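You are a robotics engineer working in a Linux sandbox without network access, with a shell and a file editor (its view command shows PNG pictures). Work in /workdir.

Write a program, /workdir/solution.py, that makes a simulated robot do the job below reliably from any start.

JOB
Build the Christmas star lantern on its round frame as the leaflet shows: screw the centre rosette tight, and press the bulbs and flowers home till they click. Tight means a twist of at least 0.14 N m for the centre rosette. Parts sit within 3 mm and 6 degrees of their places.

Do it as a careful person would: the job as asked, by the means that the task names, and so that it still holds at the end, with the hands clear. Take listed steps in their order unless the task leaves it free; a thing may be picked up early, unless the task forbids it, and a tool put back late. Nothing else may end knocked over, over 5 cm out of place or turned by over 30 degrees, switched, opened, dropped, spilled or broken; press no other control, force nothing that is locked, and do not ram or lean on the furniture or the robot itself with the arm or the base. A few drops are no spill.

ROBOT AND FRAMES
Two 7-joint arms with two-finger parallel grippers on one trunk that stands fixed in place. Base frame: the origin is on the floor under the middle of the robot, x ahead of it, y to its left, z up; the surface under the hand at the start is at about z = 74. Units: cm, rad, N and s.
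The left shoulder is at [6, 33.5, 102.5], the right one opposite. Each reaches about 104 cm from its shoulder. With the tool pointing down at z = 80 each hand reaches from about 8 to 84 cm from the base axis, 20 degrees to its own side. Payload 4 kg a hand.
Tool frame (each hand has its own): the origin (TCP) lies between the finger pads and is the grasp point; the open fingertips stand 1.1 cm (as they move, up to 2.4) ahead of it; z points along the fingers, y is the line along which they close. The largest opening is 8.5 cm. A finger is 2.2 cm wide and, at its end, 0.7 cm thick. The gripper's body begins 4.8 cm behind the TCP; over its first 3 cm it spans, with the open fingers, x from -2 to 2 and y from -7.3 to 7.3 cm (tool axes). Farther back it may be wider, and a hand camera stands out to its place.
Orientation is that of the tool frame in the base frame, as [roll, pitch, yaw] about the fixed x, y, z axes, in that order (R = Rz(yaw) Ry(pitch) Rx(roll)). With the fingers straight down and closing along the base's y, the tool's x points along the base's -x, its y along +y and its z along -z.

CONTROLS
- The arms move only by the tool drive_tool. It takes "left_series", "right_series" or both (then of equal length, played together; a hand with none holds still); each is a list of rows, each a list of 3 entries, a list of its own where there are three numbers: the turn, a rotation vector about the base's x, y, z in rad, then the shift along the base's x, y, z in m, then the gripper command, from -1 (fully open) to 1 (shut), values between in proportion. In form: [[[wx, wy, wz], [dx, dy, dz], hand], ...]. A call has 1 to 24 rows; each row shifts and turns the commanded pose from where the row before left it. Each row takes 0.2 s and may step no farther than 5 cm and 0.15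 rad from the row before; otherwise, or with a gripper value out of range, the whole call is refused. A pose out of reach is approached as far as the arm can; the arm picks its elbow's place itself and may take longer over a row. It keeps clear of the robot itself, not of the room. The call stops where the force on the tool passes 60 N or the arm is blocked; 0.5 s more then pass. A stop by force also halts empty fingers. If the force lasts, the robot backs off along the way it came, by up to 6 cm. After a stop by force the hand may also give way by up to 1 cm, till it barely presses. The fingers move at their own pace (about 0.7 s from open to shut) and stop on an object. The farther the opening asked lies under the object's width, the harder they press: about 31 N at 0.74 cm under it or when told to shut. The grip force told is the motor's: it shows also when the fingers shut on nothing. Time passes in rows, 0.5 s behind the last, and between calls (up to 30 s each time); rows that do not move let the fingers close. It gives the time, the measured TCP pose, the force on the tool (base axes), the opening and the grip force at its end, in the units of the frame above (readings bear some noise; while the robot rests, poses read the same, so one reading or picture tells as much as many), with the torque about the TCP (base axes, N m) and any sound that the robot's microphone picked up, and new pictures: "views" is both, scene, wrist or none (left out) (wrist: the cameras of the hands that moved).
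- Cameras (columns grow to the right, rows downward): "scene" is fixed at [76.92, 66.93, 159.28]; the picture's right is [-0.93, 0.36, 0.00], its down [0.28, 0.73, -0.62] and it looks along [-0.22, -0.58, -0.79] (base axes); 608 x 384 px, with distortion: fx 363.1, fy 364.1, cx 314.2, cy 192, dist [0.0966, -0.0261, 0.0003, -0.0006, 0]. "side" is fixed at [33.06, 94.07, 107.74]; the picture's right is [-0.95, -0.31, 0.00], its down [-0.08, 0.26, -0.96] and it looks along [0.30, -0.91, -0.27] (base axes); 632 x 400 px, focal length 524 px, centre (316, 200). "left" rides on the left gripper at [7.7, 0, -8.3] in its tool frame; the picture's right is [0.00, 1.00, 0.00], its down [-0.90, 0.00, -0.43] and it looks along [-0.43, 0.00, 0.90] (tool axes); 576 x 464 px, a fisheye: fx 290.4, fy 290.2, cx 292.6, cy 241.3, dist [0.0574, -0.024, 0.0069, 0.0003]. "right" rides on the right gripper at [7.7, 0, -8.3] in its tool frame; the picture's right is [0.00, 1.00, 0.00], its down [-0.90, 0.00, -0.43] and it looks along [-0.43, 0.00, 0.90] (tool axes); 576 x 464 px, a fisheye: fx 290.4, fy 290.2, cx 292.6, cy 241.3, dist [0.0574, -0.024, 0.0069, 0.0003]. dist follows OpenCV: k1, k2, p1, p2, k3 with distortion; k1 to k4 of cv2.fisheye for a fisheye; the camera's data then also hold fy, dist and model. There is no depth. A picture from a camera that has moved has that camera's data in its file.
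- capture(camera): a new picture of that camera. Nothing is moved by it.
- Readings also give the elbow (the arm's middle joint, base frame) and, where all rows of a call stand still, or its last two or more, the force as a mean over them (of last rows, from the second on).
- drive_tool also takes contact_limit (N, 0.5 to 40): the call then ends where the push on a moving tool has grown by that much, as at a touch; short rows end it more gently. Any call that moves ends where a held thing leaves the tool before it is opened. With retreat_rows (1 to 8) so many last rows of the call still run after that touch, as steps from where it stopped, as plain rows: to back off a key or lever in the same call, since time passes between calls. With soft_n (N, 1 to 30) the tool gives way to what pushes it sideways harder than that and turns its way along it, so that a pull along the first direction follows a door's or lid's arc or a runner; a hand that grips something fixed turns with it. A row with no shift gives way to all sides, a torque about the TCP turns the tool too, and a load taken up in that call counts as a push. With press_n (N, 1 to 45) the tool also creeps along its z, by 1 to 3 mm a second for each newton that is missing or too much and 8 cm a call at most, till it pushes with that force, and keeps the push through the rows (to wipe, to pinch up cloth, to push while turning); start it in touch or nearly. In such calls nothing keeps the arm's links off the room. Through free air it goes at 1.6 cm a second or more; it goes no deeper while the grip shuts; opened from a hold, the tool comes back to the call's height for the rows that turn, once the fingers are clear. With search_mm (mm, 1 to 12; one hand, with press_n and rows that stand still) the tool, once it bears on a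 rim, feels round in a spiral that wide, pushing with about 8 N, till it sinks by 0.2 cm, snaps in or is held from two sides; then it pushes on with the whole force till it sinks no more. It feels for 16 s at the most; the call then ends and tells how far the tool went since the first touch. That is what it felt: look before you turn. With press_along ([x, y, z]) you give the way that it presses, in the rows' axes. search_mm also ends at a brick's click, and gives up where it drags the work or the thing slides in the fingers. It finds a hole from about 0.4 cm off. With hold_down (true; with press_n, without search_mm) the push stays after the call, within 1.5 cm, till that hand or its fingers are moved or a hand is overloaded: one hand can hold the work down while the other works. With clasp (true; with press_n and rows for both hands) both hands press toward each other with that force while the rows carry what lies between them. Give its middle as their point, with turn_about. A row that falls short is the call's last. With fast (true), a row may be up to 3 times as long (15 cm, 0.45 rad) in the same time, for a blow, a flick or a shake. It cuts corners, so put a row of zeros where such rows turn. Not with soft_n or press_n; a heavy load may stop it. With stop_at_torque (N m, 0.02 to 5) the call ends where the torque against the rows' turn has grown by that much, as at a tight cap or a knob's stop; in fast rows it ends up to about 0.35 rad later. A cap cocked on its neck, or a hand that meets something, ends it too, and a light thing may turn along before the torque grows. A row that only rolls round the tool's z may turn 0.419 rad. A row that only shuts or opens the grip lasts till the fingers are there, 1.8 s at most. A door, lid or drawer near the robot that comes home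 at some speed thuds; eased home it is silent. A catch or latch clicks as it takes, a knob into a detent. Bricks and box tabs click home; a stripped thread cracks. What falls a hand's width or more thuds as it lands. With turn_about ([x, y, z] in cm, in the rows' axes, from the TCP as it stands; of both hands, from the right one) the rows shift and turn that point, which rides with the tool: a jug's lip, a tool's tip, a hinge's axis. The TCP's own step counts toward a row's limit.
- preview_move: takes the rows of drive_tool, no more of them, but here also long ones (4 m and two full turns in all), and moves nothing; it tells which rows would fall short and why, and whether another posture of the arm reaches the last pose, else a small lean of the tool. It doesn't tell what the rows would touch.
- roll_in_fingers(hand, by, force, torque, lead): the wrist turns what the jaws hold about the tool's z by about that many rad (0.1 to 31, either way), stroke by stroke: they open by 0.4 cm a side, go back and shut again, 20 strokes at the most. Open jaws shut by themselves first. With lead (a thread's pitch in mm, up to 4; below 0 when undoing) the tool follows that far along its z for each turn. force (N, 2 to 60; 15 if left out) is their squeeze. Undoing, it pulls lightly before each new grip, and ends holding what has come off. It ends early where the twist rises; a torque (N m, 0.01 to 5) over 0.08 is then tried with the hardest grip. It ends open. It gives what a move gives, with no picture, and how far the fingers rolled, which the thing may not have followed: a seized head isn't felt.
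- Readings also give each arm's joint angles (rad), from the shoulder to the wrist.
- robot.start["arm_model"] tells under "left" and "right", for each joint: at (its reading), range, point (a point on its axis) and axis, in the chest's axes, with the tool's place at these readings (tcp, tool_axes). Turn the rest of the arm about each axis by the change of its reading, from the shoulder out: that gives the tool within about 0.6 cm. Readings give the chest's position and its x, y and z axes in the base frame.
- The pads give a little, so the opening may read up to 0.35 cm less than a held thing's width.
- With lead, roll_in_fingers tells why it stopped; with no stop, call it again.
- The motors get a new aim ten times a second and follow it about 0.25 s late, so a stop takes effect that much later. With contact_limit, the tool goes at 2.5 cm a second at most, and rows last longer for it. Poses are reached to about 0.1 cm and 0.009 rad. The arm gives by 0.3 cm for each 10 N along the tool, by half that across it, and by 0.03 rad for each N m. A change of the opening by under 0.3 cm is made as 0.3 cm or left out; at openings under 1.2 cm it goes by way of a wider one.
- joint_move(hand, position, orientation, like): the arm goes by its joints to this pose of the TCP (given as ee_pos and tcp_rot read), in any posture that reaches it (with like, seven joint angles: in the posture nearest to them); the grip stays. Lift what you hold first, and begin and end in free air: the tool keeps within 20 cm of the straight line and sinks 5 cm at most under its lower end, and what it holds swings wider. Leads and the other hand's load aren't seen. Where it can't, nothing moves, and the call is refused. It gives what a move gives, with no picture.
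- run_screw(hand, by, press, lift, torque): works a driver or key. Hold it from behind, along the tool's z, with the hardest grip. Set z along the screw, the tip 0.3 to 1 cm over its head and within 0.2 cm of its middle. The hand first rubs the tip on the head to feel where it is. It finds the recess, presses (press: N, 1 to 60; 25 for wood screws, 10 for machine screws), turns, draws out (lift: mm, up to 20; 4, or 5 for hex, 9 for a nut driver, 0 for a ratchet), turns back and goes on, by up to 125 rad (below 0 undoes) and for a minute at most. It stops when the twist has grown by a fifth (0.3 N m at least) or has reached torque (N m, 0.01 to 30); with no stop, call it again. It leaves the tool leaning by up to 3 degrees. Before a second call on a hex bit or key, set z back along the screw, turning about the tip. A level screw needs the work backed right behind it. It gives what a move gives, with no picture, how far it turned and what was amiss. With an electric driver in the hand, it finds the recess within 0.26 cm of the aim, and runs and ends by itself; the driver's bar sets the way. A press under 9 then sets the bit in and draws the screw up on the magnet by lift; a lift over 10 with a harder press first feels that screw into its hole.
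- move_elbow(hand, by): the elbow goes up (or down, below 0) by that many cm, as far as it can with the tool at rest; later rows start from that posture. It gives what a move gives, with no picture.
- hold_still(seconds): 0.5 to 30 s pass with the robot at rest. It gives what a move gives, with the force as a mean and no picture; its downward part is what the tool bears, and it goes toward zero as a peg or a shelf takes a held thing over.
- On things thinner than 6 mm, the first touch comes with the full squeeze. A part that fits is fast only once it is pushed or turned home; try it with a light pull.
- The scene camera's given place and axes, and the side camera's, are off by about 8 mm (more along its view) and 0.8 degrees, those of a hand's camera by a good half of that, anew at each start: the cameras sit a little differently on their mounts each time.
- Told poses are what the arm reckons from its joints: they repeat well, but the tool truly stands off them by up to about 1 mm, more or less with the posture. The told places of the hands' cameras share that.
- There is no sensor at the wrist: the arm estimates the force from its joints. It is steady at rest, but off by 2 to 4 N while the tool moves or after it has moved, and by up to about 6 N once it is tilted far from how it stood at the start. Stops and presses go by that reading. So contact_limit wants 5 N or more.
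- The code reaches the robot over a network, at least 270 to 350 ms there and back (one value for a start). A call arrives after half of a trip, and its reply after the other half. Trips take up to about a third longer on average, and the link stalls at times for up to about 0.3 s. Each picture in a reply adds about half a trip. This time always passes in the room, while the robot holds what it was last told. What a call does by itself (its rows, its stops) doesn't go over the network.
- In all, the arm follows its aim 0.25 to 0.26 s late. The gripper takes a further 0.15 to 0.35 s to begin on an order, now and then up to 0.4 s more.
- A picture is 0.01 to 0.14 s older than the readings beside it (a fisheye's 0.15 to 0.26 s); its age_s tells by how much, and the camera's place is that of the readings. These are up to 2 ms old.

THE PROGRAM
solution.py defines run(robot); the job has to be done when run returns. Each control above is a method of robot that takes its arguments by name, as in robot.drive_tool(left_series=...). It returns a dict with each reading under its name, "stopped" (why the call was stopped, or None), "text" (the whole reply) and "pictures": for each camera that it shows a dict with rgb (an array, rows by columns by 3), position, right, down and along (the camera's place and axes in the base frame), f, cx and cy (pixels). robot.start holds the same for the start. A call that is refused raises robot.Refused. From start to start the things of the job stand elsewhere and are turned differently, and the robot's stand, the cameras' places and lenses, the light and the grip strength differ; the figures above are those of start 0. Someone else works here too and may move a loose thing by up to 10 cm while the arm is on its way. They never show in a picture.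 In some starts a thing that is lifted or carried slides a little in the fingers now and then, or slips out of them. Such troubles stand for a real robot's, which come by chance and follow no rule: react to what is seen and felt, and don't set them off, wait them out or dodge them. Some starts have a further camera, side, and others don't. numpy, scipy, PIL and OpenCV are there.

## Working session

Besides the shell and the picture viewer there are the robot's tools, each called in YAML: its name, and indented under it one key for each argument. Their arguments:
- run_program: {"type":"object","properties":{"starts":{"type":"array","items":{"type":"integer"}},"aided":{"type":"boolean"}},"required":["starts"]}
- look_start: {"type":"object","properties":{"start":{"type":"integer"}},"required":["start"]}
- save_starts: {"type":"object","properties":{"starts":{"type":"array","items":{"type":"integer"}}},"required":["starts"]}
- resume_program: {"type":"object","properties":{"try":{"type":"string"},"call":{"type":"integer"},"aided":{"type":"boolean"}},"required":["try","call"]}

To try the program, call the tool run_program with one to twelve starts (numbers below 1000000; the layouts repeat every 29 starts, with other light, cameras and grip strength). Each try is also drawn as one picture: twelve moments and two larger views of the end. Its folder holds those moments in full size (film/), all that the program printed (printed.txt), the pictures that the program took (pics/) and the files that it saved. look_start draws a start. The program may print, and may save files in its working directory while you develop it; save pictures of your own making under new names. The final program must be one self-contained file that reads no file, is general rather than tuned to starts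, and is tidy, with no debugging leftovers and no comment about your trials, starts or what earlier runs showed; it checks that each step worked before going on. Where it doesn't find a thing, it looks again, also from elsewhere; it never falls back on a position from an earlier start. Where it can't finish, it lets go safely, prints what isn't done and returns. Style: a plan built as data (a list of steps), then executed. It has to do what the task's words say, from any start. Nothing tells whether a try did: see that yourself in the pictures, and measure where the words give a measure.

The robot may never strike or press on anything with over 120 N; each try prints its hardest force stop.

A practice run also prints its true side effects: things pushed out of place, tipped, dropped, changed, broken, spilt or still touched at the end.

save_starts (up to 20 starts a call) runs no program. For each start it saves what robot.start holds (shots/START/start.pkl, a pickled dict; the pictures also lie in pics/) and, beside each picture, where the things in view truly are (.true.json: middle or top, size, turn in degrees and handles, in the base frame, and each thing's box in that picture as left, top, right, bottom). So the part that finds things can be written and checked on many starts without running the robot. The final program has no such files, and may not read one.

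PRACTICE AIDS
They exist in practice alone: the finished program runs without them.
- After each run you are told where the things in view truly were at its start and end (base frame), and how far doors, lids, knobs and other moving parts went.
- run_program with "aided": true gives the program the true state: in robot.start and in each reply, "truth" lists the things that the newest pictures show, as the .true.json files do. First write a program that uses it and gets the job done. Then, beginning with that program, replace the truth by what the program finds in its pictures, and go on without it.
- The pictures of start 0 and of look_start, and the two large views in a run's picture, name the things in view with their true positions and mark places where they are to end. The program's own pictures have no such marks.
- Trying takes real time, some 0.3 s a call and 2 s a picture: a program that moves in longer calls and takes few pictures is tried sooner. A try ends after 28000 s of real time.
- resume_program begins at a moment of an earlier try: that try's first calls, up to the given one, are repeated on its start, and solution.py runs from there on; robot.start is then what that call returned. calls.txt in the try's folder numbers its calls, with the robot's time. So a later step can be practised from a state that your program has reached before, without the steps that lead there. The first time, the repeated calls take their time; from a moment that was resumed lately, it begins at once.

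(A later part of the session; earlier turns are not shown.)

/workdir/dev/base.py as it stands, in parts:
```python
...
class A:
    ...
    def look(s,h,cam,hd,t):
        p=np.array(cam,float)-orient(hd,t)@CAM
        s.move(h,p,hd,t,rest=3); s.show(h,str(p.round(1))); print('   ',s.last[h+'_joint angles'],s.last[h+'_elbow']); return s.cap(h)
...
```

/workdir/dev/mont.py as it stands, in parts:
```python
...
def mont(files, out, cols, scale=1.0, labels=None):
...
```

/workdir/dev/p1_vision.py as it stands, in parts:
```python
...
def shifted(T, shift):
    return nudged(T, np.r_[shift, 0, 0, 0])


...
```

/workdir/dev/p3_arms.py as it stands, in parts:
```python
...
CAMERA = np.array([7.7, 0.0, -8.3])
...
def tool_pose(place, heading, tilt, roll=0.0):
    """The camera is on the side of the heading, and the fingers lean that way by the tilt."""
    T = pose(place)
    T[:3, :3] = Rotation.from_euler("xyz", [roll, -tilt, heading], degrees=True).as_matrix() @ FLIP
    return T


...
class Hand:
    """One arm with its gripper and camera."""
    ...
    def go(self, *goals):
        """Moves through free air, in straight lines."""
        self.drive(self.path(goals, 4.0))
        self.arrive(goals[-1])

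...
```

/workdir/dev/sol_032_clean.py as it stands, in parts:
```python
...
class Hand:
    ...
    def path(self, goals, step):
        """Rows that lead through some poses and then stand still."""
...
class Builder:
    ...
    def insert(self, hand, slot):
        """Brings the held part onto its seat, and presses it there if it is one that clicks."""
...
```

run_program:
  starts: [212,213,214,215,216,217,218,219,220,221,222,223]

```text
start 212: the program ran to its end; ended at 900 s after 473 calls; force stops 0; side effects: none; picture: runs/034_start212/film.png
truly, at the start (base frame, cm): round lantern frame middle [64.1, 5.1, 76.1], turned -91.0 degrees; star point middle [57.4, 46.7, 75.4], turned -91.0 degrees; star point middle [57.6, 38.3, 75.4], turned -88.0 degrees; star point middle [57.9, 29.9, 75.4], turned -85.0 degrees; star point middle [71.2, 43.1, 75.4], turned 89.0 degrees; star point middle [71.5, 34.4, 75.4], turned 92.0 degrees; lantern bulb middle [75.9, -19.7, 77.0], turned -98.0 degrees; shell flower middle [57.0, -18.2, 75.5], turned -98.0 degrees; lantern bulb middle [75.3, -24.1, 77.0], turned -98.0 degrees; shell flower middle [55.9, -26.1, 75.5], turned -98.0 degrees; lantern bulb middle [74.7, -28.6, 77.0], turned -98.0 degrees; shell flower middle [54.9, -34.0, 75.5], turned -98.0 degrees; lantern bulb middle [74.1, -33.1, 77.0], turned -98.0 degrees; shell flower middle [66.4, -19.4, 75.5], turned -98.0 degrees; lantern bulb middle [73.6, -37.5, 77.0], turned -98.0 degrees; shell flower middle [65.3, -27.3, 75.5], turned -98.0 degrees
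truly, at the end (base frame, cm): round lantern frame middle [64.0, 5.1, 76.1], turned -91.0 degrees; star point middle [65.3, -2.2, 76.2], turned -163.0 degrees; star point middle [70.9, 4.9, 76.2], turned -91.0 degrees; star point middle [65.7, 12.4, 76.2], turned -20.0 degrees; star point middle [56.8, 0.7, 76.2], turned 125.0 degrees; star point middle [57.0, 9.8, 76.2], turned 53.0 degrees; lantern bulb middle [65.0, -1.2, 78.2], turned -82.0 degrees; shell flower middle [52.3, 5.4, 76.3], turned -69.0 degrees; lantern bulb middle [57.7, 1.4, 78.2], turned -64.0 degrees; shell flower middle [59.5, -5.1, 76.3], turned -87.0 degrees; lantern bulb middle [57.9, 9.1, 78.2], turned -60.0 degrees; shell flower middle [71.7, -1.4, 76.3], turned -105.0 degrees; lantern bulb middle [65.3, 11.4, 78.2], turned -58.0 degrees; shell flower middle [72.0, 11.3, 76.3], turned -78.0 degrees; lantern bulb middle [69.7, 5.0, 78.2], turned -70.0 degrees; shell flower middle [60.0, 15.5, 76.3], turned -51.0 degrees
done: take the hands away

start 213: the program ran to its end; ended at 913 s after 492 calls; force stops 0; side effects: none; picture: runs/034_start213/film.png
truly, at the start (base frame, cm): round lantern frame middle [59.4, 11.7, 76.1], turned -90.0 degrees; star point middle [52.5, 49.8, 75.4], turned -92.0 degrees; star point middle [52.7, 41.4, 75.4], turned -89.0 degrees; star point middle [52.9, 33.0, 75.4], turned -86.0 degrees; star point middle [66.3, 46.1, 75.4], turned 88.0 degrees; star point middle [66.5, 37.4, 75.4], turned 91.0 degrees; lantern bulb middle [67.6, -11.4, 77.0], turned -94.0 degrees; shell flower middle [48.6, -11.1, 75.5], turned -94.0 degrees; lantern bulb middle [67.3, -15.9, 77.0], turned -94.0 degrees; shell flower middle [48.1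, -19.0, 75.5], turned -94.0 degrees; lantern bulb middle [67.0, -20.4, 77.0], turned -94.0 degrees; shell flower middle [47.5, -27.0, 75.5], turned -94.0 degrees; lantern bulb middle [66.7, -24.9, 77.0], turned -94.0 degrees; shell flower middle [58.1, -11.7, 75.5], turned -94.0 degrees; lantern bulb middle [66.4, -29.4, 77.0], turned -94.0 degrees; shell flower middle [57.5, -19.7, 75.5], turned -94.0 degrees
truly, at the end (base frame, cm): round lantern frame middle [59.4, 11.8, 76.1], turned -90.0 degrees; star point middle [61.0, 4.4, 76.2], turned -162.0 degrees; star point middle [66.3, 11.8, 76.2], turned -89.0 degrees; star point middle [60.9, 19.1, 76.2], turned -18.0 degrees; star point middle [52.3, 7.1, 76.2], turned 127.0 degrees; star point middle [52.2, 16.3, 76.2], turned 54.0 degrees; lantern bulb middle [60.6, 5.5, 78.2], turned -76.0 degrees; shell flower middle [47.7, 11.7, 76.3], turned -115.0 degrees; lantern bulb middle [53.2, 7.8, 78.2], turned -73.0 degrees; shell flower middle [55.2, 1.5, 76.3], turned -131.0 degrees; lantern bulb middle [53.1, 15.6, 78.2], turned -70.0 degrees; shell flower middle [67.3, 5.5, 76.3], turned -103.0 degrees; lantern bulb middle [60.5, 18.0, 78.2], turned -66.0 degrees; shell flower middle [67.2, 18.2, 76.3], turned -72.0 degrees; lantern bulb middle [65.1, 11.8, 78.2], turned -64.0 degrees; shell flower middle [55.1, 22.0, 76.3], turned -49.0 degrees
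done: take the hands away

start 214: the program ran to its end; ended at 913 s after 475 calls; force stops 0; side effects: none; picture: runs/034_start214/film.png
truly, at the start (base frame, cm): round lantern frame middle [58.5, 10.4, 76.1], turned -87.0 degrees; star point middle [52.9, 49.9, 75.4], turned -91.0 degrees; star point middle [53.1, 41.4, 75.4], turned -88.0 degrees; star point middle [53.3, 33.0, 75.4], turned -85.0 degrees; star point middle [66.7, 46.2, 75.4], turned 89.0 degrees; star point middle [66.9, 37.5, 75.4], turned 92.0 degrees; lantern bulb middle [69.7, -15.7, 77.0], turned -101.0 degrees; shell flower middle [50.8, -13.1, 75.5], turned -101.0 degrees; lantern bulb middle [68.8, -20.2, 77.0], turned -101.0 degrees; shell flower middle [49.3, -21.0, 75.5], turned -101.0 degrees; lantern bulb middle [68.0, -24.6, 77.0], turned -101.0 degrees; shell flower middle [47.8, -28.8, 75.5], turned -101.0 degrees; lantern bulb middle [67.1, -29.0, 77.0], turned -101.0 degrees; shell flower middle [60.2, -14.9, 75.5], turned -101.0 degrees; lantern bulb middle [66.3, -33.4, 77.0], turned -101.0 degrees; shell flower middle [58.6, -22.8, 75.5], turned -101.0 degrees
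truly, at the end (base frame, cm): round lantern frame middle [58.4, 10.4, 76.1], turned -87.0 degrees; star point middle [60.3, 3.1, 76.2], turned -159.0 degrees; star point middle [65.2, 10.7, 76.2], turned -87.0 degrees; star point middle [51.5, 5.4, 76.2], turned 129.0 degrees; star point middle [51.0, 14.5, 76.2], turned 57.0 degrees; star point middle [59.5, 17.8, 76.2], turned -15.0 degrees; lantern bulb middle [59.9, 4.2, 78.2], turned -80.0 degrees; shell flower middle [46.7, 9.7, 76.3], turned -109.0 degrees; lantern bulb middle [52.4, 6.2, 78.2], turned -77.0 degrees; shell flower middle [54.7, -0.1, 76.3], turned -128.0 degrees; lantern bulb middle [51.9, 13.9, 78.2], turned -74.0 degrees; shell flower middle [66.5, 4.5, 76.3], turned -56.0 degrees; lantern bulb middle [59.2, 16.7, 78.2], turned -56.0 degrees; shell flower middle [65.8, 17.1, 76.3], turned -73.0 degrees; lantern bulb middle [64.1, 10.7, 78.2], turned -68.0 degrees; shell flower middle [53.6, 20.4, 76.3], turned -91.0 degrees
done: take the hands away

start 215: the program ran to its end; ended at 890 s after 473 calls; force stops 0; side effects: none; picture: runs/034_start215/film.png
truly, at the start (base frame, cm): round lantern frame middle [65.2, 9.0, 76.1], turned -90.0 degrees; star point middle [59.7, 50.8, 75.4], turned -97.0 degrees; star point middle [59.1, 42.4, 75.4], turned -94.0 degrees; star point middle [58.4, 34.0, 75.4], turned -91.0 degrees; star point middle [73.1, 45.7, 75.4], turned 83.0 degrees; star point middle [72.4, 37.1, 75.4], turned 86.0 degrees; lantern bulb middle [73.3, -11.8, 77.0], turned -88.0 degrees; shell flower middle [54.3, -13.5, 75.5], turned -88.0 degrees; lantern bulb middle [73.5, -16.3, 77.0], turned -88.0 degrees; shell flower middle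 [54.6, -21.5, 75.5], turned -88.0 degrees; lantern bulb middle [73.6, -20.8, 77.0], turned -88.0 degrees; shell flower middle [54.9, -29.5, 75.5], turned -88.0 degrees; lantern bulb middle [73.8, -25.3, 77.0], turned -88.0 degrees; shell flower middle [63.8, -13.2, 75.5], turned -88.0 degrees; lantern bulb middle [74.0, -29.8, 77.0], turned -88.0 degrees; shell flower middle [64.1, -21.2, 75.5], turned -88.0 degrees
truly, at the end (base frame, cm): round lantern frame middle [65.1, 8.9, 76.1], turned -90.0 degrees; star point middle [66.6, 1.6, 76.2], turned -162.0 degrees; star point middle [66.6, 16.2, 76.2], turned -18.0 degrees; star point middle [71.9, 8.9, 76.2], turned -90.0 degrees; star point middle [58.0, 4.4, 76.2], turned 126.0 degrees; star point middle [58.0, 13.5, 76.2], turned 54.0 degrees; lantern bulb middle [66.3, 2.6, 78.2], turned -70.0 degrees; shell flower middle [53.4, 8.9, 76.3], turned -67.0 degrees; lantern bulb middle [58.9, 5.1, 78.2], turned -66.0 degrees; shell flower middle [60.9, -1.3, 76.3], turned -41.0 degrees; lantern bulb middle [58.9, 12.8, 78.2], turned -63.0 degrees; shell flower middle [72.9, 2.6, 76.3], turned -59.0 degrees; lantern bulb middle [66.3, 15.2, 78.2], turned -45.0 degrees; shell flower middle [73.0, 15.3, 76.3], turned -77.0 degrees; lantern bulb middle [70.8, 8.9, 78.2], turned -56.0 degrees; shell flower middle [60.9, 19.2, 76.3], turned -50.0 degrees
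done: take the hands away

start 216: the program ran to its end; ended at 881 s after 479 calls; force stops 0; side effects: none; picture: runs/034_start216/film.png
truly, at the start (base frame, cm): round lantern frame middle [60.3, 10.7, 76.1], turned -87.0 degrees; star point middle [52.6, 49.4, 75.4], turned -91.0 degrees; star point middle [52.9, 41.0, 75.4], turned -88.0 degrees; star point middle [53.2, 32.5, 75.4], turned -85.0 degrees; star point middle [66.4, 45.8, 75.4], turned 89.0 degrees; star point middle [66.7, 37.2, 75.4], turned 92.0 degrees; lantern bulb middle [70.7, -11.2, 77.0], turned -87.0 degrees; shell flower middle [51.8, -13.1, 75.5], turned -87.0 degrees; lantern bulb middle [70.9, -15.7, 77.0], turned -87.0 degrees; shell flower middle [52.2, -21.1, 75.5], turned -87.0 degrees; lantern bulb middle [71.1, -20.2, 77.0], turned -87.0 degrees; shell flower middle [52.6, -29.1, 75.5], turned -87.0 degrees; lantern bulb middle [71.4, -24.7, 77.0], turned -87.0 degrees; shell flower middle [61.3, -12.7, 75.5], turned -87.0 degrees; lantern bulb middle [71.6, -29.2, 77.0], turned -87.0 degrees; shell flower middle [61.7, -20.7, 75.5], turned -87.0 degrees
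truly, at the end (base frame, cm): round lantern frame middle [60.2, 10.6, 76.1], turned -88.0 degrees; star point middle [62.0, 3.4, 76.2], turned -160.0 degrees; star point middle [53.2, 5.7, 76.2], turned 128.0 degrees; star point middle [67.0, 10.9, 76.2], turned -87.0 degrees; star point middle [52.8, 14.8, 76.2], turned 57.0 degrees; star point middle [61.4, 18.1, 76.2], turned -15.0 degrees; lantern bulb middle [61.6, 4.4, 78.2], turned -67.0 degrees; shell flower middle [48.5, 10.1, 76.3], turned -65.0 degrees; lantern bulb middle [54.1, 6.5, 78.2], turned -63.0 degrees; shell flower middle [56.4, 0.2, 76.3], turned -39.0 degrees; lantern bulb middle [53.8, 14.2, 78.2], turned -61.0 degrees; shell flower middle [68.3, 4.6, 76.3], turned -101.0 degrees; lantern bulb middle [61.1, 16.9, 78.2], turned -58.0 degrees; shell flower middle [67.7, 17.3, 76.3], turned -74.0 degrees; lantern bulb middle [65.9, 10.9, 78.2], turned -55.0 degrees; shell flower middle [55.5, 20.7, 76.3], turned -47.0 degrees
done: take the hands away

start 217: the program ran to its end; ended at 906 s after 480 calls; force stops 0; side effects: none; picture: runs/034_start217/film.png
truly, at the start (base frame, cm): round lantern frame middle [59.7, 10.7, 76.1], turned -86.0 degrees; star point middle [52.6, 50.6, 75.4], turned -94.0 degrees; star point middle [52.4, 42.1, 75.4], turned -91.0 degrees; star point middle [52.2, 33.7, 75.4], turned -88.0 degrees; star point middle [66.2, 46.1, 75.4], turned 86.0 degrees; star point middle [66.0, 37.5, 75.4], turned 89.0 degrees; lantern bulb middle [68.8, -11.2, 77.0], turned -84.0 degrees; shell flower middle [50.0, -14.3, 75.5], turned -84.0 degrees; lantern bulb middle [69.3, -15.6, 77.0], turned -84.0 degrees; shell flower middle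 [50.9, -22.2, 75.5], turned -84.0 degrees; lantern bulb middle [69.8, -20.1, 77.0], turned -84.0 degrees; shell flower middle [51.8, -30.2, 75.5], turned -84.0 degrees; lantern bulb middle [70.3, -24.6, 77.0], turned -84.0 degrees; shell flower middle [59.5, -13.2, 75.5], turned -84.0 degrees; lantern bulb middle [70.8, -29.0, 77.0], turned -84.0 degrees; shell flower middle [60.4, -21.2, 75.5], turned -84.0 degrees
truly, at the end (base frame, cm): round lantern frame middle [59.7, 10.7, 76.1], turned -86.0 degrees; star point middle [61.6, 3.4, 76.2], turned -159.0 degrees; star point middle [52.8, 5.6, 76.2], turned 129.0 degrees; star point middle [66.5, 11.1, 76.2], turned -87.0 degrees; star point middle [52.3, 14.8, 76.2], turned 57.0 degrees; star point middle [60.7, 18.1, 76.2], turned -14.0 degrees; lantern bulb middle [61.2, 4.5, 78.2], turned -63.0 degrees; shell flower middle [48.0, 9.9, 76.3], turned -19.0 degrees; lantern bulb middle [53.7, 6.4, 78.2], turned -59.0 degrees; shell flower middle [56.1, 0.1, 76.3], turned -37.0 degrees; lantern bulb middle [53.2, 14.1, 78.2], turned -56.0 degrees; shell flower middle [67.9, 4.8, 76.3], turned -10.0 degrees; lantern bulb middle [60.4, 17.0, 78.2], turned -55.0 degrees; shell flower middle [67.1, 17.5, 76.3], turned -73.0 degrees; lantern bulb middle [65.4, 11.0, 78.2], turned -67.0 degrees; shell flower middle [54.8, 20.6, 76.3], turned -46.0 degrees
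lay star point 1: the star point is not between the fingers
done: take the hands away

start 218: the program ran to its end; ended at 934 s after 475 calls; force stops 0; side effects: none; picture: runs/034_start218/film.png
truly, at the start (base frame, cm): round lantern frame middle [70.8, 5.5, 76.1], turned -90.0 degrees; star point middle [63.9, 45.4, 75.4], turned -90.0 degrees; star point middle [64.3, 37.0, 75.4], turned -87.0 degrees; star point middle [64.7, 28.6, 75.4], turned -84.0 degrees; star point middle [77.8, 42.0, 75.4], turned 90.0 degrees; star point middle [78.2, 33.4, 75.4], turned 93.0 degrees; lantern bulb middle [79.3, -18.3, 77.0], turned -97.0 degrees; shell flower middle [60.4, -17.1, 75.5], turned -97.0 degrees; lantern bulb middle [78.8, -22.7, 77.0], turned -97.0 degrees; shell flower middle [59.4, -25.1, 75.5], turned -97.0 degrees; lantern bulb middle [78.3, -27.2, 77.0], turned -97.0 degrees; shell flower middle [58.5, -33.0, 75.5], turned -97.0 degrees; lantern bulb middle [77.8, -31.7, 77.0], turned -97.0 degrees; shell flower middle [69.8, -18.2, 75.5], turned -97.0 degrees; lantern bulb middle [77.3, -36.2, 77.0], turned -97.0 degrees; shell flower middle [68.9, -26.1, 75.5], turned -97.0 degrees
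truly, at the end (base frame, cm): round lantern frame middle [70.7, 5.5, 76.1], turned -90.0 degrees; star point middle [72.2, -1.9, 76.2], turned -162.0 degrees; star point middle [77.5, 5.5, 76.2], turned -89.0 degrees; star point middle [72.1, 12.8, 76.2], turned -17.0 degrees; star point middle [63.5, 0.8, 76.2], turned 126.0 degrees; star point middle [63.5, 10.0, 76.2], turned 54.0 degrees; lantern bulb middle [71.8, -0.8, 78.2], turned -78.0 degrees; shell flower middle [59.0, 5.4, 76.3], turned -62.0 degrees; lantern bulb middle [64.4, 1.6, 78.2], turned -76.0 degrees; shell flower middle [66.5, -4.8, 76.3], turned -82.0 degrees; lantern bulb middle [64.4, 9.3, 78.2], turned -59.0 degrees; shell flower middle [78.5, -0.8, 76.3], turned -59.0 degrees; lantern bulb middle [76.4, 5.5, 78.2], turned -68.0 degrees; shell flower middle [66.4, 15.7, 76.3], turned -49.0 degrees; lantern bulb middle [71.8, 11.8, 78.2], turned -72.0 degrees; shell flower middle [78.5, 11.9, 76.3], turned -34.0 degrees
done: take the hands away

start 219: the program ran to its end; ended at 998 s after 519 calls; force stops 0; side effects: none; picture: runs/034_start219/film.png
truly, at the start (base frame, cm): round lantern frame middle [64.5, -0.3, 76.1], turned -87.0 degrees; star point middle [57.9, 41.4, 75.4], turned -86.0 degrees; star point middle [58.9, 33.0, 75.4], turned -83.0 degrees; star point middle [60.0, 24.6, 75.4], turned -80.0 degrees; star point middle [72.0, 39.0, 75.4], turned 94.0 degrees; star point middle [73.1, 30.4, 75.4], turned 97.0 degrees; lantern bulb middle [74.9, -23.9, 77.0], turned -89.0 degrees; shell flower middle [55.9, -25.3, 75.5], turned -89.0 degrees; lantern bulb middle [75.0, -28.4, 77.0], turned -89.0 degrees; shell flower middle [56.1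, -33.3, 75.5], turned -89.0 degrees; lantern bulb middle [75.1, -32.9, 77.0], turned -89.0 degrees; shell flower middle [56.3, -41.3, 75.5], turned -89.0 degrees; lantern bulb middle [75.2, -37.4, 77.0], turned -89.0 degrees; shell flower middle [65.4, -25.1, 75.5], turned -89.0 degrees; lantern bulb middle [75.3, -41.9, 77.0], turned -89.0 degrees; shell flower middle [65.6, -33.1, 75.5], turned -89.0 degrees
truly, at the end (base frame, cm): round lantern frame middle [58.9, 1.9, 76.1], turned -89.0 degrees; star point middle [65.7, 2.0, 76.2], turned -89.0 degrees; star point middle [51.8, -2.8, 76.2], turned 126.0 degrees; star point middle [60.5, -5.4, 76.2], turned -162.0 degrees; star point middle [60.2, 9.3, 76.2], turned -17.0 degrees; star point middle [51.6, 6.2, 76.2], turned 55.0 degrees; lantern bulb middle [60.1, -4.4, 78.2], turned -69.0 degrees; shell flower middle [54.8, -8.5, 76.3], turned -80.0 degrees; lantern bulb middle [52.7, -2.2, 78.2], turned -52.0 degrees; shell flower middle [66.8, -4.3, 76.3], turned -99.0 degrees; lantern bulb middle [59.9, 8.2, 78.2], turned -45.0 degrees; shell flower middle [47.1, 1.6, 76.3], turned -21.0 degrees; lantern bulb middle [52.5, 5.6, 78.2], turned -48.0 degrees; shell flower middle [66.5, 8.4, 76.3], turned -74.0 degrees; lantern bulb middle [64.5, 2.0, 78.2], turned -58.0 degrees; shell flower middle [54.4, 12.0, 76.3], turned -46.0 degrees
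set the left camera: the frame was not seen well enough
lay star point 3: the star point was hemmed in, and is now set aside
done: take the hands away

start 220: the program ran to its end; ended at 913 s after 486 calls; force stops 0; side effects: none; picture: runs/034_start220/film.png
truly, at the start (base frame, cm): round lantern frame middle [64.6, -5.2, 76.1], turned -91.0 degrees; star point middle [57.3, 34.8, 75.4], turned -92.0 degrees; star point middle [57.4, 26.4, 75.4], turned -89.0 degrees; star point middle [57.5, 17.9, 75.4], turned -86.0 degrees; star point middle [71.0, 30.9, 75.4], turned 88.0 degrees; star point middle [71.1, 22.2, 75.4], turned 91.0 degrees; lantern bulb middle [74.5, -28.2, 77.0], turned -91.0 degrees; shell flower middle [55.5, -29.0, 75.5], turned -91.0 degrees; lantern bulb middle [74.5, -32.7, 77.0], turned -91.0 degrees; shell flower middle [55.4, -37.0, 75.5], turned -91.0 degrees; lantern bulb middle [74.4, -37.2, 77.0], turned -91.0 degrees; shell flower middle [55.4, -45.0, 75.5], turned -91.0 degrees; lantern bulb middle [74.4, -41.7, 77.0], turned -91.0 degrees; shell flower middle [65.0, -29.1, 75.5], turned -91.0 degrees; lantern bulb middle [74.4, -46.2, 77.0], turned -91.0 degrees; shell flower middle [64.9, -37.1, 75.5], turned -91.0 degrees
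truly, at the end (base frame, cm): round lantern frame middle [64.6, -5.3, 76.1], turned -91.0 degrees; star point middle [71.4, -5.4, 76.2], turned -91.0 degrees; star point middle [57.4, -9.7, 76.2], turned 125.0 degrees; star point middle [65.9, -12.7, 76.2], turned -163.0 degrees; star point middle [66.2, 2.1, 76.2], turned -19.0 degrees; star point middle [57.5, -0.7, 76.2], turned 53.0 degrees; lantern bulb middle [58.4, -1.3, 78.2], turned -52.0 degrees; shell flower middle [60.2, -15.5, 76.3], turned -47.0 degrees; lantern bulb middle [70.3, -5.4, 78.2], turned -61.0 degrees; shell flower middle [72.3, -11.8, 76.3], turned -104.0 degrees; lantern bulb middle [65.8, 1.0, 78.2], turned -64.0 degrees; shell flower middle [52.9, -5.1, 76.3], turned -61.0 degrees; lantern bulb middle [58.3, -9.1, 78.2], turned -70.0 degrees; shell flower middle [60.5, 5.0, 76.3], turned -51.0 degrees; lantern bulb middle [65.6, -11.6, 78.2], turned -59.0 degrees; shell flower middle [72.5, 0.9, 76.3], turned -74.0 degrees
set the rosette on its stud: the centre rosette slipped from the fingers
done: take the hands away

start 221: the program ran to its end; ended at 891 s after 472 calls; force stops 0; side effects: none; picture: runs/034_start221/film.png
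truly, at the start (base frame, cm): round lantern frame middle [65.4, 10.4, 76.1], turned -87.0 degrees; star point middle [60.3, 50.1, 75.4], turned -94.0 degrees; star point middle [60.1, 41.7, 75.4], turned -91.0 degrees; star point middle [60.0, 33.3, 75.4], turned -88.0 degrees; star point middle [73.9, 45.8, 75.4], turned 86.0 degrees; star point middle [73.8, 37.1, 75.4], turned 89.0 degrees; lantern bulb middle [72.9, -11.6, 77.0], turned -88.0 degrees; shell flower middle [54.0, -13.2, 75.5], turned -88.0 degrees; lantern bulb middle [73.1, -16.1, 77.0], turned -88.0 degrees; shell flower middle [54.2, -21.2, 75.5], turned -88.0 degrees; lantern bulb middle [73.2, -20.6, 77.0], turned -88.0 degrees; shell flower middle [54.5, -29.2, 75.5], turned -88.0 degrees; lantern bulb middle [73.4, -25.1, 77.0], turned -88.0 degrees; shell flower middle [63.5, -12.9, 75.5], turned -88.0 degrees; lantern bulb middle [73.5, -29.6, 77.0], turned -88.0 degrees; shell flower middle [63.7, -20.9, 75.5], turned -88.0 degrees
truly, at the end (base frame, cm): round lantern frame middle [65.4, 10.3, 76.1], turned -87.0 degrees; star point middle [67.2, 3.0, 76.2], turned -159.0 degrees; star point middle [66.5, 17.8, 76.2], turned -15.0 degrees; star point middle [72.2, 10.6, 76.2], turned -87.0 degrees; star point middle [58.4, 5.4, 76.2], turned 128.0 degrees; star point middle [58.0, 14.5, 76.2], turned 57.0 degrees; lantern bulb middle [66.8, 4.1, 78.2], turned -67.0 degrees; shell flower middle [53.7, 9.8, 76.3], turned -65.0 degrees; lantern bulb middle [59.3, 6.1, 78.2], turned -64.0 degrees; shell flower middle [61.6, -0.2, 76.3], turned -39.0 degrees; lantern bulb middle [59.0, 13.9, 78.2], turned -61.0 degrees; shell flower middle [73.5, 4.3, 76.3], turned -61.0 degrees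; lantern bulb middle [66.2, 16.6, 78.2], turned -43.0 degrees; shell flower middle [72.9, 17.0, 76.3], turned -73.0 degrees; lantern bulb middle [71.1, 10.6, 78.2], turned -55.0 degrees; shell flower middle [60.7, 20.4, 76.3], turned -47.0 degrees
done: take the hands away

start 222: the program ran to its end; ended at 879 s after 477 calls; force stops 0; side effects: none; picture: runs/034_start222/film.png
truly, at the start (base frame, cm): round lantern frame middle [64.8, 15.3, 76.1], turned -88.0 degrees; star point middle [59.0, 56.1, 75.4], turned -98.0 degrees; star point middle [58.3, 47.7, 75.4], turned -95.0 degrees; star point middle [57.4, 39.3, 75.4], turned -92.0 degrees; star point middle [72.3, 50.7, 75.4], turned 82.0 degrees; star point middle [71.5, 42.1, 75.4], turned 85.0 degrees; lantern bulb middle [75.3, -7.3, 77.0], turned -91.0 degrees; shell flower middle [56.3, -7.9, 75.5], turned -91.0 degrees; lantern bulb middle [75.2, -11.8, 77.0], turned -91.0 degrees; shell flower middle [56.1, -15.9, 75.5], turned -91.0 degrees; lantern bulb middle [75.1, -16.3, 77.0], turned -91.0 degrees; shell flower middle [56.0, -23.9, 75.5], turned -91.0 degrees; lantern bulb middle [75.1, -20.8, 77.0], turned -91.0 degrees; shell flower middle [65.8, -8.1, 75.5], turned -91.0 degrees; lantern bulb middle [75.0, -25.3, 77.0], turned -91.0 degrees; shell flower middle [65.6, -16.1, 75.5], turned -91.0 degrees
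truly, at the end (base frame, cm): round lantern frame middle [64.7, 15.3, 76.1], turned -88.0 degrees; star point middle [66.4, 8.1, 76.2], turned -160.0 degrees; star point middle [65.9, 22.7, 76.2], turned -16.0 degrees; star point middle [71.5, 15.5, 76.2], turned -88.0 degrees; star point middle [57.7, 10.5, 76.2], turned 128.0 degrees; star point middle [57.4, 19.7, 76.2], turned 55.0 degrees; lantern bulb middle [66.0, 9.1, 78.2], turned -71.0 degrees; shell flower middle [53.0, 14.9, 76.3], turned -66.0 degrees; lantern bulb middle [58.6, 11.2, 78.2], turned -68.0 degrees; shell flower middle [60.8, 4.9, 76.3], turned -84.0 degrees; lantern bulb middle [58.3, 19.0, 78.2], turned -65.0 degrees; shell flower middle [72.7, 9.2, 76.3], turned -57.0 degrees; lantern bulb middle [65.6, 21.6, 78.2], turned -62.0 degrees; shell flower middle [60.1, 25.5, 76.3], turned -93.0 degrees; lantern bulb middle [70.4, 15.5, 78.2], turned -59.0 degrees; shell flower middle [72.3, 21.9, 76.3], turned -30.0 degrees
done: take the hands away

start 223: the program ran to its end; ended at 888 s after 476 calls; force stops 0; side effects: none; picture: runs/034_start223/film.png
truly, at the start (base frame, cm): round lantern frame middle [65.4, 6.3, 76.1], turned -91.0 degrees; star point middle [59.3, 47.2, 75.4], turned -98.0 degrees; star point middle [58.6, 38.7, 75.4], turned -95.0 degrees; star point middle [57.9, 30.3, 75.4], turned -92.0 degrees; star point middle [72.6, 42.0, 75.4], turned 82.0 degrees; star point middle [71.9, 33.4, 75.4], turned 85.0 degrees; lantern bulb middle [72.3, -17.5, 77.0], turned -91.0 degrees; shell flower middle [53.3, -18.2, 75.5], turned -91.0 degrees; lantern bulb middle [72.2, -22.0, 77.0], turned -91.0 degrees; shell flower middle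 [53.2, -26.2, 75.5], turned -91.0 degrees; lantern bulb middle [72.2, -26.5, 77.0], turned -91.0 degrees; shell flower middle [53.1, -34.2, 75.5], turned -91.0 degrees; lantern bulb middle [72.1, -31.0, 77.0], turned -91.0 degrees; shell flower middle [62.8, -18.3, 75.5], turned -91.0 degrees; lantern bulb middle [72.0, -35.5, 77.0], turned -91.0 degrees; shell flower middle [62.7, -26.3, 75.5], turned -91.0 degrees
truly, at the end (base frame, cm): round lantern frame middle [65.3, 6.3, 76.1], turned -91.0 degrees; star point middle [66.6, -1.0, 76.2], turned -163.0 degrees; star point middle [66.9, 13.6, 76.2], turned -19.0 degrees; star point middle [72.1, 6.1, 76.2], turned -91.0 degrees; star point middle [58.0, 1.8, 76.2], turned 125.0 degrees; star point middle [58.2, 11.0, 76.2], turned 53.0 degrees; lantern bulb middle [66.3, 0.0, 78.2], turned -73.0 degrees; shell flower middle [73.0, -0.2, 76.3], turned -105.0 degrees; lantern bulb middle [59.0, 2.5, 78.2], turned -70.0 degrees; shell flower middle [53.6, 6.5, 76.3], turned -24.0 degrees; lantern bulb middle [59.1, 10.3, 78.2], turned -53.0 degrees; shell flower middle [60.8, -3.9, 76.3], turned -42.0 degrees; lantern bulb middle [66.5, 12.6, 78.2], turned -49.0 degrees; shell flower middle [73.2, 12.5, 76.3], turned -77.0 degrees; lantern bulb middle [71.0, 6.2, 78.2], turned -61.0 degrees; shell flower middle [61.2, 16.6, 76.3], turned -51.0 degrees
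done: take the hands away
```

```bash
cd /workdir; ls runs | sed -E 's/_start.*//' | uniq -c | tr '\n' ' '; ls runs/001*/pics | head -30; head -30 dev/e1.py; cat shots/0/pics/000_scene.true.json 2>/dev/null | head -c 1500; ls shots/0/pics
```

```text
      1 003       1 004       1 005       1 006       1 007       1 008       1 009       1 010       1 011       1 012       1 013       1 014       2 015       1 016       1 017       1 018       1 019       1 020       2 021       6 022       1 023       3 024       6 025       8 026      10 027       1 028       1 029       1 030      12 031       2 032      12 033      12 034 def run(robot):
    a=A(robot)
    R=Ry(-34.5)@DOWN
    a.look('left',[68,5,102],R)
    print(a.last['text']); print(a.last.keys())
    for y,dz in ((17,7),(5,7),(-7,7),(-7,-4),(5,-4),(17,-4)):
        c=np.array([90.5,y,87])+dz*np.array([.5,0,.866])+17*np.array([-.866,0,.5])
        a.look('left',c,R)
    R=Ry(10)@DOWN
    a.look('left',[62,5,100],R)
    a.look('left',[62,5,94],R)
    a.look('left',[66,5,91],R)
    a.look('left',[52,5,91],DOWN)
    a.look('left',[47,5,87],Ry(-30)@DOWN)
    a.look('left',[58,37,93],R)
    a.look('left',[45,37,86],Ry(-30)@DOWN)
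    a.look('right',[62,-28,93],R)
    a.look('right',[68,-28,93],DOWN)
    a.look('right',[58,-35,88],Ry(-30)@DOWN)
    a.look('right',[45,-28,86],Ry(-30)@DOWN)
    print(a.last['text'])
{"time_s": 0.0, "things": [{"name": "round lantern frame", "centre": [64.5, 4.8, 76.1], "size": [29.6, 31.4, 4.2], "yaw": -88.0, "tilt": 0, "foot_top_z": [74.0, 78.2], "box": [224, 164, 334, 251]}, {"name": "star point", "centre": [57.4, 46.1, 75.4], "size": [5.9, 12.3, 1.6], "yaw": -90.0, "tilt": 0, "foot_top_z": [74.6, 76.2], "box": [336, 316, 389, 349]}, {"name": "star point", "centre": [57.9, 37.6, 75.4], "size": [5.9, 12.3, 1.6], "yaw": -87.0, "tilt": 0, "foot_top_z": [74.6, 76.2], "box": [321, 283, 370, 314]}, {"name": "star point", "centre": [58.4, 29.2, 75.4], "size": [5.9, 12.3, 1.6], "yaw": -84.0, "tilt": 0, "foot_top_z": [74.6, 76.2], "box": [307, 254, 353, 283]}, {"name": "star point", "centre": [71.3, 42.8, 75.4], "size": [5.9, 12.3, 1.6], "yaw": 90.0, "tilt": 0, "foot_top_z": [74.6, 76.2], "box": [269, 331, 325, 365]}, {"name": "star point", "centre": [71.8, 34.2, 75.4], "size": [5.9, 12.3, 1.6], "yaw": 93.0, "tilt": 0, "foot_top_z": [74.6, 76.2], "box": [257, 294, 309, 327]}, {"name": "lantern bulb", "centre": [74.7, -18.7, 77.0], "size": [2.0, 2.0, 4.5], "yaw": -92.0, "tilt": 0, "foot_top_z": [74.8, 79.3], "box": [221, 147, 229, 158]}, {"name": "shell flower", "centre": [55.7, -19.1, 75.5], "size": [4.3, 4.3, 1.8], "yaw": -92.0, "tilt": 0, "foot_top_z": [74.6, 76.4], "box": [276, 135, 290, 148]}, {"name": "lantern bulb", "centre": [74.6, -23.2, 77.0], "size": [2.0, 2.0, 4.5], "yaw": -92.0, "tilt": 0, "foot_top_z": [74.8, 79.3], "box": [218, 137, 226, 148]}, {"000_left.json
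000_left.png
000_left.true.json
000_right.json
000_right.png
000_right.true.json
000_scene.json
000_scene.png
000_scene.true.json
000_side.json
000_side.png
000_side.true.jsonls: cannot access 'runs/001*/pics': No such file or directory
```

```bash
cd /workdir; ls runs/003*/pics | grep png | head -30; ls pics start0/pics dev/old | head -40; cat dev/mont.py
```

```text
000_left.png
000_right.png
000_scene.png
000_side.png
dev/old:
p1_vision.py
p2_things.py
p3_arms.py
p4_job.py

pics:

start0/pics:
000_left.json
000_left.png
000_right.json
000_right.png
000_scene.json
000_scene.png
000_side.json
000_side.png
import sys, cv2, numpy as np
def mont(files, out, cols, scale=1.0, labels=None):
    ims=[cv2.imread(f) if isinstance(f,str) else f for f in files]
    h=max(i.shape[0] for i in ims); w=max(i.shape[1] for i in ims)
    rows=(len(ims)+cols-1)//cols
    M=np.zeros((rows*h,cols*w,3),np.uint8)
    for k,i in enumerate(ims):
        i=i.copy()
        if labels: cv2.putText(i,str(labels[k]),(5,20),0,0.7,(255,0,255),2)
        M[k//cols*h:k//cols*h+i.shape[0],k%cols*w:k%cols*w+i.shape[1]]=i
    M=cv2.resize(M,None,fx=scale,fy=scale,interpolation=cv2.INTER_AREA if scale<1 else cv2.INTER_CUBIC)
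    cv2.imwrite(out,M)
```

```bash
cd /workdir; cat > dev/e12.py <<'E'
def run(robot):
    a=A(robot)
    R=Ry(-34.5)@DOWN
    a.look('left',[68,5,102],R)
    for y,dz,d in ((17,7,17),(5,7,17),(-7,7,17),(-7,-4,15),(5,-4,14),(17,-4,14)):
        c=np.array([90.5,y,87])+dz*np.array([.5,0,.866])+d*np.array([-.866,0,.5])
        a.look('left',c,R)
E
cat dev/base.py dev/e12.py > solution.py; python -m py_compile solution.py; grep -n "def look" -A8 dev/base.py
```

```text
42:    def look(s,h,cam,hd,t):
43-        p=np.array(cam,float)-orient(hd,t)@CAM
44-        s.move(h,p,hd,t,rest=3); s.show(h,str(p.round(1))); print('   ',s.last[h+'_joint angles'],s.last[h+'_elbow']); return s.cap(h)
45-    def exact(s,h,p,hd=None,t=None,**k):
46-        s.move(h,p,hd,t,rest=2,**k)
47-        for i in range(3):
48-            if np.linalg.norm(s.pos(h)-p)<0.03: break
49-            s.move(h,p,hd,t,rest=1)
50-def U(a): return np.array([np.cos(np.radians(a)),np.sin(np.radians(a)),0.])
```

run_program:
  starts: [0]
  aided: true

```text
start 0: the program crashed; ended at 0 s after 0 calls; force stops 0; side effects: none; picture: runs/035_start0/film.png
truly, at the start (base frame, cm): round lantern frame middle [64.5, 4.8, 76.1], turned -88.0 degrees; star point middle [57.4, 46.1, 75.4], turned -90.0 degrees; star point middle [57.9, 37.6, 75.4], turned -87.0 degrees; star point middle [58.4, 29.2, 75.4], turned -84.0 degrees; star point middle [71.3, 42.8, 75.4], turned 90.0 degrees; star point middle [71.8, 34.2, 75.4], turned 93.0 degrees; lantern bulb middle [74.7, -18.7, 77.0], turned -92.0 degrees; shell flower middle [55.7, -19.1, 75.5], turned -92.0 degrees; lantern bulb middle [74.6, -23.2, 77.0], turned -92.0 degrees; shell flower middle [55.5, -27.1, 75.5], turned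 -92.0 degrees; lantern bulb middle [74.5, -27.7, 77.0], turned -92.0 degrees; shell flower middle [55.2, -35.1, 75.5], turned -92.0 degrees; lantern bulb middle [74.3, -32.2, 77.0], turned -92.0 degrees; shell flower middle [65.2, -19.4, 75.5], turned -92.0 degrees; lantern bulb middle [74.2, -36.7, 77.0], turned -92.0 degrees; shell flower middle [65.0, -27.4, 75.5], turned -92.0 degrees
truly, at the end (base frame, cm): round lantern frame middle [64.5, 4.8, 76.1], turned -88.0 degrees; star point middle [57.4, 46.1, 75.4], turned -90.0 degrees; star point middle [57.9, 37.6, 75.4], turned -87.0 degrees; star point middle [58.4, 29.2, 75.4], turned -84.0 degrees; star point middle [71.3, 42.8, 75.4], turned 90.0 degrees; star point middle [71.8, 34.2, 75.4], turned 93.0 degrees; lantern bulb middle [74.7, -18.7, 77.0], turned -92.0 degrees; shell flower middle [55.7, -19.1, 75.5], turned -92.0 degrees; lantern bulb middle [74.6, -23.2, 77.0], turned -92.0 degrees; shell flower middle [55.5, -27.1, 75.5], turned -92.0 degrees; lantern bulb middle [74.5, -27.7, 77.0], turned -92.0 degrees; shell flower middle [55.2, -35.1, 75.5], turned -92.0 degrees; lantern bulb middle [74.3, -32.2, 77.0], turned -92.0 degrees; shell flower middle [65.2, -19.4, 75.5], turned -92.0 degrees; lantern bulb middle [74.2, -36.7, 77.0], turned -92.0 degrees; shell flower middle [65.0, -27.4, 75.5], turned -92.0 degrees
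Traceback (most recent call last):
  File "solution.py", line 55, in run
    R=Ry(-34.5)@DOWN
      ^^
NameError: name 'Ry' is not defined. Did you mean: 'Rz'?
```

```bash
cd /workdir; cat > dev/e12.py <<'E'
def run(robot):
    hand = Hand(robot, "left")
    for y,dz,d in ((5,0,30),(12,-4,16),(0,-4,16),(-6,-4,16),(0,7,17)):
        c=np.array([90.5,y,87])+dz*np.array([.5,0,.866])+d*np.array([-.866,0,.5])
        T=tool_pose(c,0,40); T=shifted(T,-T[:3,:3]@CAMERA)
        hand.go(T); hand.look()
E
cat dev/p1_vision.py dev/p2_things.py dev/p3_arms.py dev/e12.py > solution.py; python -m py_compile solution.py
```

```text
(no output)
```

run_program:
  starts: [0]
  aided: true

```text
start 0: the program ran to its end; ended at 18 s after 11 calls; force stops 0; side effects: none; picture: runs/036_start0/film.png
truly, at the start (base frame, cm): round lantern frame middle [64.5, 4.8, 76.1], turned -88.0 degrees; star point middle [57.4, 46.1, 75.4], turned -90.0 degrees; star point middle [57.9, 37.6, 75.4], turned -87.0 degrees; star point middle [58.4, 29.2, 75.4], turned -84.0 degrees; star point middle [71.3, 42.8, 75.4], turned 90.0 degrees; star point middle [71.8, 34.2, 75.4], turned 93.0 degrees; lantern bulb middle [74.7, -18.7, 77.0], turned -92.0 degrees; shell flower middle [55.7, -19.1, 75.5], turned -92.0 degrees; lantern bulb middle [74.6, -23.2, 77.0], turned -92.0 degrees; shell flower middle [55.5, -27.1, 75.5], turned -92.0 degrees; lantern bulb middle [74.5, -27.7, 77.0], turned -92.0 degrees; shell flower middle [55.2, -35.1, 75.5], turned -92.0 degrees; lantern bulb middle [74.3, -32.2, 77.0], turned -92.0 degrees; shell flower middle [65.2, -19.4, 75.5], turned -92.0 degrees; lantern bulb middle [74.2, -36.7, 77.0], turned -92.0 degrees;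 shell flower middle [65.0, -27.4, 75.5], turned -92.0 degrees
truly, at the end (base frame, cm): round lantern frame middle [64.5, 4.8, 76.1], turned -88.0 degrees; star point middle [57.4, 46.1, 75.4], turned -90.0 degrees; star point middle [57.9, 37.6, 75.4], turned -87.0 degrees; star point middle [58.4, 29.2, 75.4], turned -84.0 degrees; star point middle [71.3, 42.8, 75.4], turned 90.0 degrees; star point middle [71.8, 34.2, 75.4], turned 93.0 degrees; lantern bulb middle [74.7, -18.7, 77.0], turned -92.0 degrees; shell flower middle [55.7, -19.1, 75.5], turned -92.0 degrees; lantern bulb middle [74.6, -23.2, 77.0], turned -92.0 degrees; shell flower middle [55.5, -27.1, 75.5], turned -92.0 degrees; lantern bulb middle [74.5, -27.7, 77.0], turned -92.0 degrees; shell flower middle [55.2, -35.1, 75.5], turned -92.0 degrees; lantern bulb middle [74.3, -32.2, 77.0], turned -92.0 degrees; shell flower middle [65.2, -19.4, 75.5], turned -92.0 degrees; lantern bulb middle [74.2, -36.7, 77.0], turned -92.0 degrees; shell flower middle [65.0, -27.4, 75.5], turned -92.0 degrees
```

```bash
cd /workdir; cp dev/sol_032_clean.py solution.py; ls runs/036_start0/pics | grep png; python - <<'E'
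import sys,glob; sys.path.insert(0,'dev')
from mont import mont
f=sorted(glob.glob('runs/036_start0/pics/*left.png'))[1:]
mont([f[0],f[1],f[2],f[3]],'dev/m1.png',2,1.4)
E
```

```text
000_left.png
000_right.png
000_scene.png
000_side.png
004_left.png
006_left.png
009_left.png
011_left.png
013_left.png
```

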